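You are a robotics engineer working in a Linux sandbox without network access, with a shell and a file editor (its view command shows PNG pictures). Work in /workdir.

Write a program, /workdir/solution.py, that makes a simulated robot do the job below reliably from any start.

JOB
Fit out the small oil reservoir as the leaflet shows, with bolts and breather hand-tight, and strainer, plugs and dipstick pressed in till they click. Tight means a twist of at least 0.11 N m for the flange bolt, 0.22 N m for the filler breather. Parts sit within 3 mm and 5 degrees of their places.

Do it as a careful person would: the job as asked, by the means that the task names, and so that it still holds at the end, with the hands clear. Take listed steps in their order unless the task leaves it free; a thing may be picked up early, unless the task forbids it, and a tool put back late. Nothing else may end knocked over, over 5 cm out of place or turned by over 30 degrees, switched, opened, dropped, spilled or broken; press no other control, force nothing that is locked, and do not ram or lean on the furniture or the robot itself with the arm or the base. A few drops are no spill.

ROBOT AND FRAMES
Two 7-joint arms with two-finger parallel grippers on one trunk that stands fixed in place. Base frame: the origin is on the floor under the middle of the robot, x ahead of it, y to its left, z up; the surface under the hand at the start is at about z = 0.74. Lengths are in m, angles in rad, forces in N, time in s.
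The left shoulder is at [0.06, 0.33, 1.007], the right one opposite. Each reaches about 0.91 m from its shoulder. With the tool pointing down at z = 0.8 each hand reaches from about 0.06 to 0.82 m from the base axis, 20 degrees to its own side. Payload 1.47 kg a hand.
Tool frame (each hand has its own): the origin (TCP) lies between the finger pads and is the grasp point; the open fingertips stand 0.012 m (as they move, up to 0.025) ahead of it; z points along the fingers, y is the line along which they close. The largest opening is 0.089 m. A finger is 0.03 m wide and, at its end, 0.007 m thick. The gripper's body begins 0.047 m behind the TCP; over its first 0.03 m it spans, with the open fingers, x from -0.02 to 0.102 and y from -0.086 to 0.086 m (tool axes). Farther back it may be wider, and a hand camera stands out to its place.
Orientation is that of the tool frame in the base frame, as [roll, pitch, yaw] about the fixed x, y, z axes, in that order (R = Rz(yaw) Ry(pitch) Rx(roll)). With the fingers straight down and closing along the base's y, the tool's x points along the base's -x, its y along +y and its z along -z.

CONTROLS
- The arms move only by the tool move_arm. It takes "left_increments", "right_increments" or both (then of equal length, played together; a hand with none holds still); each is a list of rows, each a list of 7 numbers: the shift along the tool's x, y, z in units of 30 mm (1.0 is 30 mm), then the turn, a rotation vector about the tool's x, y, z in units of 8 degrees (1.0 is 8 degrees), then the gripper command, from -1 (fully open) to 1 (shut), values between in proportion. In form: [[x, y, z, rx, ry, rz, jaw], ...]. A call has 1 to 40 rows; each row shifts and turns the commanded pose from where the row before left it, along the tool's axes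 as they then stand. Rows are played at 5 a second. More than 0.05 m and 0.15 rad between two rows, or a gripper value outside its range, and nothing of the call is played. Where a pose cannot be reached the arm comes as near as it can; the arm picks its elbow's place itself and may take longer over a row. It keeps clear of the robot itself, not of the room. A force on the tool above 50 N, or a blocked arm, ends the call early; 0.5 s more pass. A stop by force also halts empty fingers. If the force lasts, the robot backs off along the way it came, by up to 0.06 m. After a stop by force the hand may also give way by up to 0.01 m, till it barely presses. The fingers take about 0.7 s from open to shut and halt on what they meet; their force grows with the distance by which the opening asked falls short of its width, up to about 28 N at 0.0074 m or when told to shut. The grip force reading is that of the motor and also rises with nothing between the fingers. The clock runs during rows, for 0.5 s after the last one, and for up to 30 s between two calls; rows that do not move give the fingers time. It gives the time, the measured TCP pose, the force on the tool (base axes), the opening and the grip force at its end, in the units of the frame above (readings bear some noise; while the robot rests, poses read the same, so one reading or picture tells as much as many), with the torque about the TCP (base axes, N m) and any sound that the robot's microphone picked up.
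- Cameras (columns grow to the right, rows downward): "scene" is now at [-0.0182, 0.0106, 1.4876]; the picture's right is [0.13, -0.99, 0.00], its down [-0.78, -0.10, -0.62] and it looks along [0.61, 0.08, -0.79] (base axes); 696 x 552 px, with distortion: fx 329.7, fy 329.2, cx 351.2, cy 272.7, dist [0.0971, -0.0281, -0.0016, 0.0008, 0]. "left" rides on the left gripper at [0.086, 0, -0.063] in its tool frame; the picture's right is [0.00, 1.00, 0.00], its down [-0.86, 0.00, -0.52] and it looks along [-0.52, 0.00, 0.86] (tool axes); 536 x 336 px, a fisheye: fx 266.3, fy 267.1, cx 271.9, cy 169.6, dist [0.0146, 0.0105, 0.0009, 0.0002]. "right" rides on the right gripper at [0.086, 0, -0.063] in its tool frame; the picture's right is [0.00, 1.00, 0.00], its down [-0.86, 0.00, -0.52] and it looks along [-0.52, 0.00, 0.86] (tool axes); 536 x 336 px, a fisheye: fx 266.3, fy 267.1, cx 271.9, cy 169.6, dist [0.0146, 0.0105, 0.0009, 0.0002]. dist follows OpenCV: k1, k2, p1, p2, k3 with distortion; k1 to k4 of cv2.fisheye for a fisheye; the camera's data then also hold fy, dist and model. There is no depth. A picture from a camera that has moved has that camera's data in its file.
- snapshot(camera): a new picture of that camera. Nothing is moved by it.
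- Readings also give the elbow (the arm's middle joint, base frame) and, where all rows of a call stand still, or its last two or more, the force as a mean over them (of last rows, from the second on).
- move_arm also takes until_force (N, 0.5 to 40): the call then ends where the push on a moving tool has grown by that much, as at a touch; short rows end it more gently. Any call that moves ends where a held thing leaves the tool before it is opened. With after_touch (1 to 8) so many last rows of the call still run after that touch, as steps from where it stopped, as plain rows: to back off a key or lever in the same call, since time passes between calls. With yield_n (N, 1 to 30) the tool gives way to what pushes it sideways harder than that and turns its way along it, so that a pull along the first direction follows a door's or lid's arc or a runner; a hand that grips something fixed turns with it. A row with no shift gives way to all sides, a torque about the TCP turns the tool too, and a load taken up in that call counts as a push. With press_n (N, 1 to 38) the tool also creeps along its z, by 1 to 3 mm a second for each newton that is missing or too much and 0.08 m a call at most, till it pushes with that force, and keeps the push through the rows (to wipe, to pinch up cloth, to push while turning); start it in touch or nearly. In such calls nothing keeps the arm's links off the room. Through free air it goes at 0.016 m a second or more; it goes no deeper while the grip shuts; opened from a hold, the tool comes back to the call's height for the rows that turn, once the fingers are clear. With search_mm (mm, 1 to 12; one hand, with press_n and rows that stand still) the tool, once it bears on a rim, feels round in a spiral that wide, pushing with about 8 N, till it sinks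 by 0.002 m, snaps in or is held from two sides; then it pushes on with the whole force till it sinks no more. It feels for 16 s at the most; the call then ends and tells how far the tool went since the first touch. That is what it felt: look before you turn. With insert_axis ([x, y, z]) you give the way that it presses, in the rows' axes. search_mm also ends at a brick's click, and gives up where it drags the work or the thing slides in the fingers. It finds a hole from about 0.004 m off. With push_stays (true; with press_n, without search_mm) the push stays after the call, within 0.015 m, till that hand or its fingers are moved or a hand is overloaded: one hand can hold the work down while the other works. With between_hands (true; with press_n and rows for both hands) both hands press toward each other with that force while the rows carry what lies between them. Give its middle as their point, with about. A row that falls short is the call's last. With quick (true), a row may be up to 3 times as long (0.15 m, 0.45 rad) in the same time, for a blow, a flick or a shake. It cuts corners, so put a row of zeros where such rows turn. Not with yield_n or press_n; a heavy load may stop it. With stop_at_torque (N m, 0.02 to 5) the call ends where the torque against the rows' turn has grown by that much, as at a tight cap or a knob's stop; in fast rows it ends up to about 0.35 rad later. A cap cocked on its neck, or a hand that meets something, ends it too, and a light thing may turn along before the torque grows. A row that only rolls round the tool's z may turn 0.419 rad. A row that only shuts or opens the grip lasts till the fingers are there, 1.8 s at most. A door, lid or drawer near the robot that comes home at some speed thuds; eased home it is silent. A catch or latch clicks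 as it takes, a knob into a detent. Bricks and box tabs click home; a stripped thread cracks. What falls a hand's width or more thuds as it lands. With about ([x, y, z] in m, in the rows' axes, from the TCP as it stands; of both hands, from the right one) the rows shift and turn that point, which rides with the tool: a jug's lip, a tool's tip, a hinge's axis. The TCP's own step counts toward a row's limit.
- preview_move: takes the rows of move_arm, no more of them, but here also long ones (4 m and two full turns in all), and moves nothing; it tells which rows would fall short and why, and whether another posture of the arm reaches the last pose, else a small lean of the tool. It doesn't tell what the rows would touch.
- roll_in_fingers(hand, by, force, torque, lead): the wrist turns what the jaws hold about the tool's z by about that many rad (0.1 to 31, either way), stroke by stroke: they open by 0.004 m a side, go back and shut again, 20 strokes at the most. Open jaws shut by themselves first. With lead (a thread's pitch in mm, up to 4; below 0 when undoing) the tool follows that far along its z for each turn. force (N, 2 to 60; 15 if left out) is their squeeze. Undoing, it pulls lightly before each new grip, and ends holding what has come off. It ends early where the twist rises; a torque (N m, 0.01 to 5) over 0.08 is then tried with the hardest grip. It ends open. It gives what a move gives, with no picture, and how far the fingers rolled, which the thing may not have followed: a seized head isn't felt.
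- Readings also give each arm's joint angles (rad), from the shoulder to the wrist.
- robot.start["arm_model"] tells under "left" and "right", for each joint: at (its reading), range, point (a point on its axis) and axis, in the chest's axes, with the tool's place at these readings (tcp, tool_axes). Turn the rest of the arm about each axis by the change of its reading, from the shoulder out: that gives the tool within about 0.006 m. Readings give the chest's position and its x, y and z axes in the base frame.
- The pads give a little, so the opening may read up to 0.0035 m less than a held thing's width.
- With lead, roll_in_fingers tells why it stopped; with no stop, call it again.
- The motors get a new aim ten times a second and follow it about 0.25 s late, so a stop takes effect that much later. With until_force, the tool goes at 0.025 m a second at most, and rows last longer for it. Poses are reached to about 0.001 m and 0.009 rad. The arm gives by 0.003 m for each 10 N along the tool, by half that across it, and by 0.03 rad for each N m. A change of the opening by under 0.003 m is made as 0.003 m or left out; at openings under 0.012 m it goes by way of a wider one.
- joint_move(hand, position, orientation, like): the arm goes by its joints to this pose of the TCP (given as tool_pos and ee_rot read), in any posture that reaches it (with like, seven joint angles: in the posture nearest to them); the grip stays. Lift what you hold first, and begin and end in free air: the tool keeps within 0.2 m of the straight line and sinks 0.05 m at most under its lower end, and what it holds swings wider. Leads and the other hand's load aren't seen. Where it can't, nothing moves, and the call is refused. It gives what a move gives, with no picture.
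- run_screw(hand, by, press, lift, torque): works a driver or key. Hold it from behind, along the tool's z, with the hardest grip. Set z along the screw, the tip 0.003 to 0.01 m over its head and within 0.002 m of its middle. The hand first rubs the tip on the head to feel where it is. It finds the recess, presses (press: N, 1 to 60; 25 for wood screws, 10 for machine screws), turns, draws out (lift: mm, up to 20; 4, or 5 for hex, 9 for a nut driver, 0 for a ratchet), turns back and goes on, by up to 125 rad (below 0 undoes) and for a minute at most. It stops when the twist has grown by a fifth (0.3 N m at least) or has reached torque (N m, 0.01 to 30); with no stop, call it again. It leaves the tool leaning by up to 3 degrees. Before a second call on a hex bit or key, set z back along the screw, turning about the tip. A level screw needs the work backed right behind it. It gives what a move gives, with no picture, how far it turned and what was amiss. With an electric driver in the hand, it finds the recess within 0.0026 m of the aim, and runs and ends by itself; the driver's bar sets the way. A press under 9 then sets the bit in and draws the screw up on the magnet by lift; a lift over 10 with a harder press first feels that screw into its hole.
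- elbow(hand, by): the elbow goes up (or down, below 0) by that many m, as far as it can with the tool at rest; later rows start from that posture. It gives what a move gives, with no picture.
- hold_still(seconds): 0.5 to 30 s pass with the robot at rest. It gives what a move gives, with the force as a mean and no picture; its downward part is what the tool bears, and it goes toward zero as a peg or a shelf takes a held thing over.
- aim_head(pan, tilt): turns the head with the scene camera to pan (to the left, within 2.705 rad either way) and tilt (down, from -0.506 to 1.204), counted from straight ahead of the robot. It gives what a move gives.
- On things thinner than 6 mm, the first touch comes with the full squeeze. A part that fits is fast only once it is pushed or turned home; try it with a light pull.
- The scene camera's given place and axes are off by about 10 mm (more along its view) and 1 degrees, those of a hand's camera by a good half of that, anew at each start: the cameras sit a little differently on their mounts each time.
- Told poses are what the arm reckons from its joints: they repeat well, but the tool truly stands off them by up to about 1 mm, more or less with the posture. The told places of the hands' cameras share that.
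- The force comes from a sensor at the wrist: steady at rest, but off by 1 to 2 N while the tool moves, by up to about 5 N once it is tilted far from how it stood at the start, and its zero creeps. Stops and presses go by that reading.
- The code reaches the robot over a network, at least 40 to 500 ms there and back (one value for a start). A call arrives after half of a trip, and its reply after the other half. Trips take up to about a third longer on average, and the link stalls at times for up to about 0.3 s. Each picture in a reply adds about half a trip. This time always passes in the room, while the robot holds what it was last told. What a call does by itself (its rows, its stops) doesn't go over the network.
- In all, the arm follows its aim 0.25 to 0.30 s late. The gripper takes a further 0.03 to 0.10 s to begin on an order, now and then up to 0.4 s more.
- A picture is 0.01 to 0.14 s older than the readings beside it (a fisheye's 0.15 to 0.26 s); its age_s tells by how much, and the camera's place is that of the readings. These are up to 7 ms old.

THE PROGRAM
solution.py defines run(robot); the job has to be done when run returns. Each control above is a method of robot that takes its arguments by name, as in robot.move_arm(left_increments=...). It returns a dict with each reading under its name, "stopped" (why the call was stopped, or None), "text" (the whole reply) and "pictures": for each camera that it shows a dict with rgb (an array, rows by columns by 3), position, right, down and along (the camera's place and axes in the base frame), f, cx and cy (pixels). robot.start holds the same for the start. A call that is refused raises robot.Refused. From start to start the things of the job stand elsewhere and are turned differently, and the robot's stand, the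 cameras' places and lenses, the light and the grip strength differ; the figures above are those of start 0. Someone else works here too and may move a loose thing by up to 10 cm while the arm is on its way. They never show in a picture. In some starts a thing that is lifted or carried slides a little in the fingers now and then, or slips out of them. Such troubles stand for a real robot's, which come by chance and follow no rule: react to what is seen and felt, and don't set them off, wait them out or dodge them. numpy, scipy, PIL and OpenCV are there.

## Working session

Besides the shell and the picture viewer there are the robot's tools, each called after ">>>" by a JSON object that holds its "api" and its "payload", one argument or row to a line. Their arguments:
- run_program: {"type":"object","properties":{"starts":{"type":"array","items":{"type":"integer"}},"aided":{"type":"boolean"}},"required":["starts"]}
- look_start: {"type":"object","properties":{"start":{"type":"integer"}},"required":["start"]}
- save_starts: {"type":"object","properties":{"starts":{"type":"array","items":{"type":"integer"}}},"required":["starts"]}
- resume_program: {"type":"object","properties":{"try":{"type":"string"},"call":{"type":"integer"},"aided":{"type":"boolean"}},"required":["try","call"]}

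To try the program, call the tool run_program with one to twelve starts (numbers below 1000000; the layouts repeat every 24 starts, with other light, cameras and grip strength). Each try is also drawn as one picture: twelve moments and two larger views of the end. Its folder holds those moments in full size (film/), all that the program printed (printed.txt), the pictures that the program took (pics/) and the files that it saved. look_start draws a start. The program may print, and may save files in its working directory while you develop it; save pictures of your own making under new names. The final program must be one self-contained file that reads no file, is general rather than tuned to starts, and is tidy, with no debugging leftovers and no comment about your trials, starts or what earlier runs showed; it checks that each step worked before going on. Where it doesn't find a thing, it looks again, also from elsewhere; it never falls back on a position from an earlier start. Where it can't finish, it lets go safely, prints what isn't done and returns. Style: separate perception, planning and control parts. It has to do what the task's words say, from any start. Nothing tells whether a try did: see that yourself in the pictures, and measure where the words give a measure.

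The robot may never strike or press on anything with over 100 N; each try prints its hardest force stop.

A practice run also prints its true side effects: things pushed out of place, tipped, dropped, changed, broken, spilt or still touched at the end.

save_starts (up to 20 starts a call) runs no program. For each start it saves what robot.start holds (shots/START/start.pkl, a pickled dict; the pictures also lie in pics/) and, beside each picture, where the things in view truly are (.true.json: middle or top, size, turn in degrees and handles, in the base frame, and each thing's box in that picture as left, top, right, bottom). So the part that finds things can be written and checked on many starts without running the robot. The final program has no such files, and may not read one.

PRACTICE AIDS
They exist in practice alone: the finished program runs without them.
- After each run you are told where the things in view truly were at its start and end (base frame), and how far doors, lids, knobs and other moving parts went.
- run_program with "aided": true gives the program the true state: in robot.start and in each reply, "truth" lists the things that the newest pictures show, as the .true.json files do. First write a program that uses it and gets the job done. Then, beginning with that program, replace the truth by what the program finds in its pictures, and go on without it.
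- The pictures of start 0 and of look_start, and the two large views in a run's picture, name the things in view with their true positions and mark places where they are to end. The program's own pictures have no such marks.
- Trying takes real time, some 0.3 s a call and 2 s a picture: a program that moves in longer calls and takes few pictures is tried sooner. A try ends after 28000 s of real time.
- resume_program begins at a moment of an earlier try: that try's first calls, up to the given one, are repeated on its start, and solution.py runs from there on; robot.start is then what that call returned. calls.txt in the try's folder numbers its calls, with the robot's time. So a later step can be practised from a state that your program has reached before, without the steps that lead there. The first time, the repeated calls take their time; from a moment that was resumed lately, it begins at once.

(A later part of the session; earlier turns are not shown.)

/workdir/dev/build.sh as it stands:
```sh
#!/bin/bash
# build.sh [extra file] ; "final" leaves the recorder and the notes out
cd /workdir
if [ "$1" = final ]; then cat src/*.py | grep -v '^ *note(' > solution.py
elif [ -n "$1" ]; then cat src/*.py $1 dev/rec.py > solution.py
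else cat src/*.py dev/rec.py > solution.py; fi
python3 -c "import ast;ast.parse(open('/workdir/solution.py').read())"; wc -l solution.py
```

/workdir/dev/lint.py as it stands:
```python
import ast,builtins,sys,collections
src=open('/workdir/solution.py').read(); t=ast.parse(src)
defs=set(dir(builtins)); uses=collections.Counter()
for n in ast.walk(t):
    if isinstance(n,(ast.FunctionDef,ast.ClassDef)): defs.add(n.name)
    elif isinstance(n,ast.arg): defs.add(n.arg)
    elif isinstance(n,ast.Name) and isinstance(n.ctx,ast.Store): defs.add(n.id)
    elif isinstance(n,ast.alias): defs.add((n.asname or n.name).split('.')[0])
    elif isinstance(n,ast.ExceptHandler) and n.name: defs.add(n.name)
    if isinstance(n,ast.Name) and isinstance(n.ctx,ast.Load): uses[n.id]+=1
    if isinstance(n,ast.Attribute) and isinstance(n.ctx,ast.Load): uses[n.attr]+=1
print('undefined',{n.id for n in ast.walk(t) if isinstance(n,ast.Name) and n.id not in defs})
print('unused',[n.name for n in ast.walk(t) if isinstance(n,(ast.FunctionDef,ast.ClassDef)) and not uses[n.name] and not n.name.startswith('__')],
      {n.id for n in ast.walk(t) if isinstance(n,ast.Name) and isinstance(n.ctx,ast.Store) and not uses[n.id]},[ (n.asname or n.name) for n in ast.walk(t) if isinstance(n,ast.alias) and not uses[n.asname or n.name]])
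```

```bash
cd /workdir && dev/build.sh && python3 dev/lint.py; cat dev/tr.sh dev/show.py
```

```text
2488 solution.py
undefined set()
unused [] {'_'} []
#!/bin/bash
# tr.sh RUNDIRSUFFIX from to [width]
awk -v a=$2 -v b=$3 '{n=($1=="##")?$2:$1} n>=a && n<=b' $(ls -d /workdir/runs/*_start$1 | tail -1)/trace.txt | sed -e 's/move_ //; s/, /,/g' | cut -c1-${4:-210}
# show.py START i j k ... : pictures with the believed things drawn in
exec(open('/workdir/dev/lib.py').read())
run=sorted(glob.glob(f'/workdir/runs/*_start{sys.argv[1]}'))[-1]; L=pickle.load(open(run+'/log.pkl','rb')); ims=[]
for i in map(int,sys.argv[2:]):
    d=L[i]; v=mkview(d,d.get('mount',np.zeros(6)))
    im=cv2.resize(v.rgb,None,fx=1.6,fy=1.6,interpolation=cv2.INTER_CUBIC)
    for n,at,ax,known in d.get('things',[]):
        if np.linalg.norm(at-v.camera.at)<.4:
            for u in trace(v,KN[n].shape,Frame(at,ax)).pixels[::2]: cv2.circle(im,tuple(np.round((u+.5)*1.6-.5).astype(int)),0,(0,255,0) if known else (255,0,0),-1)
    cv2.putText(im,str(i),(5,20),0,.7,(255,255,0),2); ims.append(im)
    print(i,d['cam'],[(n,np.round(at,3).tolist(),round(Frame(at,ax).tilt/DEG),k) for n,at,ax,k in d.get('things',[]) if n=='bolt' and at[2]<.8],[(t['centre'],t.get('tilt')) for t in d['truth'] or [] if 'flange bolt' in t['name'] and t['centre'][2]<.8])
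if len(ims)%2: ims.append(ims[0]*0)
cv2.imwrite('/workdir/tmp/a.png',np.vstack([np.hstack(ims[i:i+2]) for i in range(0,len(ims),2)])[...,::-1])
```

>>> {"api": "run_program", "payload": {
  "starts": [313,318,319,320],
  "aided": true
}}

```text
start 313: the program ran to its end; ended at 1505 s after 692 calls; force stops 0; side effects: none; picture: runs/034_start313/film.png
truly, at the start (base frame, m): cork gasket middle [0.611, 0.245, 0.755], turned -112.0 degrees; cover plate middle [0.433, 0.232, 0.753], turned -97.0 degrees; filler screen middle [0.547, -0.493, 0.758], turned 139.0 degrees; suction strainer middle [0.433, 0.37, 0.761], turned 159.0 degrees; flange bolt middle [0.409, 0.116, 0.752], turned 59.0 degrees; flange bolt middle [0.622, -0.308, 0.755], turned -112.0 degrees; flange bolt middle [0.432, -0.169, 0.752], turned -130.0 degrees; filler breather middle [0.426, -0.522, 0.763], turned 159.0 degrees; red port plug middle [0.435, -0.117, 0.752], turned -99.0 degrees; dipstick middle [0.661, -0.306, 0.808], turned -101.0 degrees; bolt holder middle [0.528, -0.354, 0.751], turned -106.0 degrees
truly, at the end (base frame, m): cork gasket middle [0.57, -0.06, 0.877], turned 90.0 degrees; cover plate middle [0.57, -0.06, 0.892], turned -90.0 degrees; flange bolt middle [0.519, -0.013, 0.882], turned 42.0 degrees; flange bolt middle [0.621, -0.107, 0.882], turned 68.0 degrees; flange bolt middle [0.621, -0.013, 0.882], turned 90.0 degrees; flange bolt middle [0.519, -0.107, 0.882], turned -126.0 degrees; filler breather middle [0.57, -0.06, 0.916], turned -154.0 degrees; red port plug middle [0.526, -0.164, 0.886], turned -100.0 degrees; blue port plug middle [0.614, -0.164, 0.886], turned -82.0 degrees; dipstick middle [0.57, 0.044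, 0.854], turned -70.0 degrees
[692] All parts are fitted.
[692] cpu 167 pictures 107

start 318: the program ran to its end; ended at 1472 s after 647 calls; force stops 0; side effects: none; picture: runs/034_start318/film.png
truly, at the start (base frame, m): cork gasket middle [0.636, 0.481, 0.755], turned -72.0 degrees; cover plate middle [0.399, 0.293, 0.753], turned 12.0 degrees; filler screen middle [0.795, -0.046, 0.758], turned 130.0 degrees; suction strainer middle [0.402, 0.442, 0.761], turned -52.0 degrees; flange bolt middle [0.394, 0.095, 0.752], turned -101.0 degrees; flange bolt middle [0.512, -0.301, 0.752], turned -160.0 degrees; flange bolt middle [0.448, 0.11, 0.752], turned 84.0 degrees; flange bolt middle [0.42, 0.177, 0.752], turned -169.0 degrees; filler breather middle [0.8, 0.071, 0.763], turned -168.0 degrees; blue port plug middle [0.524, -0.042, 0.752], turned -160.0 degrees; dipstick middle [0.6, -0.004, 0.808], turned -64.0 degrees; bolt holder middle [0.45, -0.105, 0.751], turned -90.0 degrees; gasket rest middle [0.636, 0.481, 0.747], turned -72.0 degrees; dipstick stand middle [0.6, -0.004, 0.79], turned -64.0 degrees
truly, at the end (base frame, m): cork gasket middle [0.57, 0.19, 0.877], turned -90.0 degrees; cover plate middle [0.57, 0.189, 0.892], turned -90.0 degrees; flange bolt middle [0.621, 0.237, 0.882], turned -68.0 degrees; flange bolt middle [0.519, 0.143, 0.882], turned -113.0 degrees; flange bolt middle [0.519, 0.237, 0.882], turned 113.0 degrees; flange bolt middle [0.621, 0.143, 0.882], turned -144.0 degrees; filler breather middle [0.57, 0.189, 0.916], turned -53.0 degrees; red port plug middle [0.526, 0.086, 0.887], turned 38.0 degrees; blue port plug middle [0.614, 0.086, 0.886], turned -144.0 degrees; dipstick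 middle [0.57, 0.294, 0.854], turned -34.0 degrees
[647] All parts are fitted.
[647] cpu 154 pictures 99

start 319: the program ran to its end; ended at 1707 s after 692 calls; force stops 0; side effects: none; picture: runs/034_start319/film.png
truly, at the start (base frame, m): cork gasket middle [0.678, 0.306, 0.755], turned -73.0 degrees; cover plate middle [0.474, 0.411, 0.753], turned -90.0 degrees; filler screen middle [0.759, -0.43, 0.758], turned -108.0 degrees; suction strainer middle [0.531, 0.57, 0.761], turned 26.0 degrees; flange bolt middle [0.447, 0.105, 0.752], turned -57.0 degrees; flange bolt middle [0.475, -0.001, 0.752], turned 49.0 degrees; flange bolt middle [0.452, -0.379, 0.752], turned 39.0 degrees; flange bolt middle [0.458, -0.104, 0.752], turned 167.0 degrees; filler breather middle [0.545, -0.436, 0.763], turned -169.0 degrees; red port plug middle [0.434, -0.281, 0.752], turned -167.0 degrees; blue port plug middle [0.385, -0.306, 0.752], turned -128.0 degrees; dipstick middle [0.607, -0.133, 0.808], turned -115.0 degrees; bolt holder middle [0.5, -0.255, 0.751], turned -90.0 degrees
truly, at the end (base frame, m): cork gasket middle [0.62, 0.04, 0.877], turned -90.0 degrees; cover plate middle [0.62, 0.04, 0.892], turned -90.0 degrees; flange bolt middle [0.569, 0.087, 0.882], turned -67.0 degrees; flange bolt middle [0.671, 0.087, 0.882], turned 86.0 degrees; flange bolt middle [0.569, -0.007, 0.882], turned 82.0 degrees; flange bolt middle [0.671, -0.007, 0.882], turned 148.0 degrees; filler breather middle [0.62, 0.04, 0.916], turned -124.0 degrees; red port plug middle [0.576, -0.064, 0.886], turned -152.0 degrees; blue port plug middle [0.664, -0.064, 0.886], turned -113.0 degrees; dipstick middle [0.62, 0.144, 0.854], turned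 -84.0 degrees
[692] All parts are fitted.
[692] cpu 163 pictures 106

start 320: the program ran to its end; ended at 1555 s after 709 calls; force stops 0; side effects: none; picture: runs/034_start320/film.png
truly, at the start (base frame, m): cork gasket middle [0.664, 0.239, 0.755], turned -91.0 degrees; cover plate middle [0.395, 0.083, 0.753], turned 1.0 degrees; filler screen middle [0.725, -0.174, 0.758], turned -12.0 degrees; suction strainer middle [0.441, 0.261, 0.761], turned -166.0 degrees; flange bolt middle [0.368, -0.054, 0.752], turned -26.0 degrees; flange bolt middle [0.372, -0.297, 0.752], turned 45.0 degrees; flange bolt middle [0.535, -0.321, 0.752], turned -67.0 degrees; flange bolt middle [0.378, -0.139, 0.752], turned -116.0 degrees; filler breather middle [0.7, -0.382, 0.763], turned -30.0 degrees; red port plug middle [0.451, -0.106, 0.752], turned -144.0 degrees; blue port plug middle [0.649, -0.184, 0.752], turned 164.0 degrees; dipstick middle [0.563, -0.171, 0.808], turned -86.0 degrees; dipstick stand middle [0.563, -0.171, 0.79], turned -86.0 degrees; bolt holder middle [0.45, -0.305, 0.751], turned -90.0 degrees
truly, at the end (base frame, m): cork gasket middle [0.57, -0.01, 0.877], turned -90.0 degrees; cover plate middle [0.571, -0.01, 0.892], turned 90.0 degrees; flange bolt middle [0.621, 0.037, 0.882], turned -36.0 degrees; flange bolt middle [0.519, 0.037, 0.882], turned 72.0 degrees; flange bolt middle [0.621, -0.057, 0.882], turned -49.0 degrees; flange bolt middle [0.519, -0.057, 0.882], turned -122.0 degrees; filler breather middle [0.571, -0.01, 0.916], turned 9.0 degrees; red port plug middle [0.526, -0.114, 0.886], turned -144.0 degrees; blue port plug middle [0.614, -0.114, 0.886], turned -91.0 degrees; dipstick middle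 [0.57, 0.094, 0.854], turned -115.0 degrees
[709] All parts are fitted.
[709] cpu 159 pictures 104
```

```bash
cd /workdir && grep -H "Trying" runs/034*/trace.txt | cut -c10-220
```

```text
start313/trace.txt:## 80 184.5 #18 Trying again: the strainer is not where it was.
start313/trace.txt:## 529 1161.9 #81 Trying again: something has moved round the breather.
start319/trace.txt:## 77 204.8 #18 Trying again: the strainer is not where it was.
start319/trace.txt:## 357 877.5 #60 Trying again: the bolt has slipped out of the fingers.
start320/trace.txt:## 88 226.8 #20 Trying again: the left arm did not get there: it fell short.
```

```bash
cd /workdir && dev/tr.sh 320 76 104 250
```

```text
76 snapshot left #17 
77 189.2 l 16  [0.4429,0.2656,0.8347] [-3.141,-0.003,-1.925] F [0.4,-0.1,-0.3] T [0.02,0.08,0.0] g 0.0889 q [-0.2,-0.0,0.4,2.5,0.0,0.7,-1.8]  
78 snapshot left #18 
## 78 189.2 #18 measured strainer 0.862 0.423
## 78 189.2 #18 plan strainer left 45.0 1.771 False False 0.813 err [0.4,0.5,-0.1] tilt 90/90
79 204.7 l 1  [0.4429,0.2656,0.8347] [-3.141,-0.003,-1.923] F [0.0,0.0,0.2] T [0.01,0.01,0.0] g 0.0889 q [-0.2,-0.0,0.4,2.5,0.0,0.7,-1.8]  
80 211.1 l 22  [0.4404,0.2606,0.8222] [3.141,-0.783,0.243] F [0.6,0.5,-0.5] T [-0.04,0.04,-0.04] g 0.0889 q [2.6,-0.7,-1.9,2.8,1.0,-1.3,-0.5]  
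81 snapshot left #19 
82 212.6 l 1  [0.4405,0.2605,0.8223] [3.14,-0.783,0.245] F [0.4,0.2,-0.6] T [-0.01,0.0,-0.02] g 0.0616 q [2.6,-0.7,-1.9,2.8,1.0,-1.3,-0.5]  
83 217.4 l 21 {'until_force': 4} [0.4408,0.2611,0.7717] [3.14,-0.783,0.245] F [0.1,0.2,0.0] T [-0.03,0.03,-0.03] g 0.0616 q [2.7,-0.9,-2.2,2.8,0.9,-1.4,-0.4]  
84 219.1 l 1  [0.4406,0.2612,0.7722] [3.141,-0.783,0.237] F [-0.2,0.4,2.6] T [0.0,0.0,0.0] g 0.0406 q [2.7,-0.9,-2.2,2.8,0.8,-1.4,-0.4]  PART strainer [0.441,0.261,0.761] [-7.7,0.3,8.2] tilt 90
85 snapshot left #20 gripped
## 85 219.1 #20 gripped [-7.2,-0.0,8.2] -44.972
86 221.3 l 7  [0.4404,0.2611,0.8113] [3.141,-0.783,0.237] F [0.0,0.1,-1.3] T [-0.02,0.02,-0.01] g 0.0406 q [2.6,-0.7,-2.0,2.8,1.0,-1.3,-0.5]  PART strainer [0.441,0.262,0.8] [-7.4,-0.7,8.6] tilt 90
87 225.7 l 18  [0.5147,0.2584,0.8098] [-3.141,0.717,0.765] F [0.1,0.2,-1.6] T [-0.04,0.04,0.0] g 0.0406 q [2.9,-1.4,-2.5,0.7,3.0,-1.7,-2.3]  PART strainer [0.507,0.251,0.806] [-5.6,0.0,9.9] tilt 4
88 226.8 l 6 {'until_force': 6} [0.5145,0.2585,0.8093] [3.135,0.723,0.768] F [0.4,-0.1,-1.5] T [-0.01,0.05,-0.04] g 0.0406 q [2.9,-1.3,-2.5,0.7,3.0,-1.6,-2.3] {'left hand out of reach,approached as far as the arm can': 'row 2 (row 2: joint 5,6 at its
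## 88 226.8 #20 Trying again: the left arm did not get there: it fell short.
89 231.7 l 22  [0.5282,0.3809,0.8015] [-3.133,-0.697,-0.691] F [-0.1,-0.1,-1.1] T [0.02,0.02,0.01] g 0.0406 q [1.7,-1.6,-1.5,2.2,1.6,-1.0,-3.1] {'left hand out of reach,approached as far as the arm can': 'row 20 (row 20: joint 7 at its end (1 is at t
90 233.8 l 7 {'until_force': 6} [0.5264,0.3862,0.7975] [-3.129,-0.719,-0.676] F [0.1,0.0,-1.4] T [-0.02,0.02,0.0] g 0.0406 q [1.6,-1.4,-1.6,2.2,1.6,-0.8,-3.1]  PART strainer [0.527,0.385,0.787] [-6.0,0.7,8.7] tilt 87
91 237.6 l 16 {'until_force': 3} [0.5278,0.4055,0.7793] [-3.133,-0.756,-0.63] F [0.3,0.0,-1.1] T [0.0,0.07,-0.03] g 0.0406 q [1.6,-1.4,-1.6,2.2,1.6,-0.7,-3.1]  PART strainer [0.529,0.404,0.769] [-5.7,0.6,8.8] tilt 89
92 238.7 l 1  [0.5278,0.4055,0.7794] [-3.133,-0.756,-0.63] F [0.4,0.0,-0.2] T [-0.02,0.04,-0.04] g 0.0515 q [1.6,-1.4,-1.6,2.2,1.6,-0.7,-3.1]  PART strainer [0.538,0.398,0.761] [-3.4,0.2,22.1] tilt 90
93 240.2 l 7  [0.5276,0.4077,0.8043] [-3.133,-0.756,-0.621] F [-0.2,0.1,-0.5] T [-0.05,-0.06,0.0] g 0.0515 q [1.6,-1.4,-1.5,2.2,1.6,-0.8,-3.1] {'left hand out of reach,approached as far as the arm can': 'row 4 (row 4: joint 7 at its end (1 is at the 
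94 241.3 l 1  [0.5277,0.4077,0.8041] [-3.133,-0.756,-0.621] F [0.0,-0.2,-0.4] T [0.0,-0.03,0.02] g 0.0624 q [1.6,-1.4,-1.5,2.2,1.6,-0.8,-3.1]  
95 243.4 l 7  [0.5274,0.4072,0.8539] [-3.133,-0.756,-0.621] F [0.1,0.0,-0.2] T [-0.01,0.0,-0.01] g 0.0624 q [1.6,-1.5,-1.4,2.2,1.7,-0.9,-3.1]  
96 244.7 l 3  [0.5281,0.4071,0.9168] [-3.133,-0.756,-0.621] F [0.2,-0.1,-0.5] T [-0.02,0.0,0.01] g 0.0624 q [1.6,-1.5,-1.2,2.1,1.8,-1.1,-3.1]  
97 248.5 l 16  [0.2604,0.5502,1.1012] [-3.133,0.002,0.838] F [0.3,0.0,0.1] T [-0.01,0.06,0.0] g 0.0624 q [0.9,-0.6,-1.1,1.8,2.6,-1.7,-2.4]  
98 254.6 joint l 0  [0.2597,0.5503,1.1003] [3.141,0.0,0.836] F [-0.1,0.3,-0.1] T [-0.05,-0.02,-0.01] g 0.0624 q [-0.8,-0.6,-0.0,2.2,-0.0,1.5,0.0]  
99 255.9 l 1  [0.2598,0.5503,1.1004] [3.141,-0.002,0.836] F [0.0,0.3,-0.1] T [-0.04,0.0,-0.01] g 0.0885 q [-0.8,-0.6,-0.0,2.2,-0.0,1.5,0.0]  
100 259.0 l 12  [0.5478,0.4086,0.9686] [3.14,-0.255,0.164] F [0.0,0.0,-0.4] T [0.0,-0.02,-0.01] g 0.0885 q [-0.5,-0.1,0.3,2.2,0.0,0.8,-0.0]  
101 260.3 l 3 {'until_force': 6} [0.5476,0.4089,0.9648] [3.138,-0.264,0.155] F [0.2,0.2,-0.1] T [-0.03,0.02,-0.01] g 0.0885 q [-0.5,-0.1,0.3,2.2,0.0,0.7,-0.0]  
102 snapshot left #21 
103 265.6 l 22  [0.4788,0.3492,0.952] [3.14,0.004,-2.281] F [0.3,0.1,-0.7] T [-0.01,0.05,0.0] g 0.0885 q [-0.3,-0.2,0.2,2.2,0.0,1.0,-2.4]  
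104 snapshot left #22 
```

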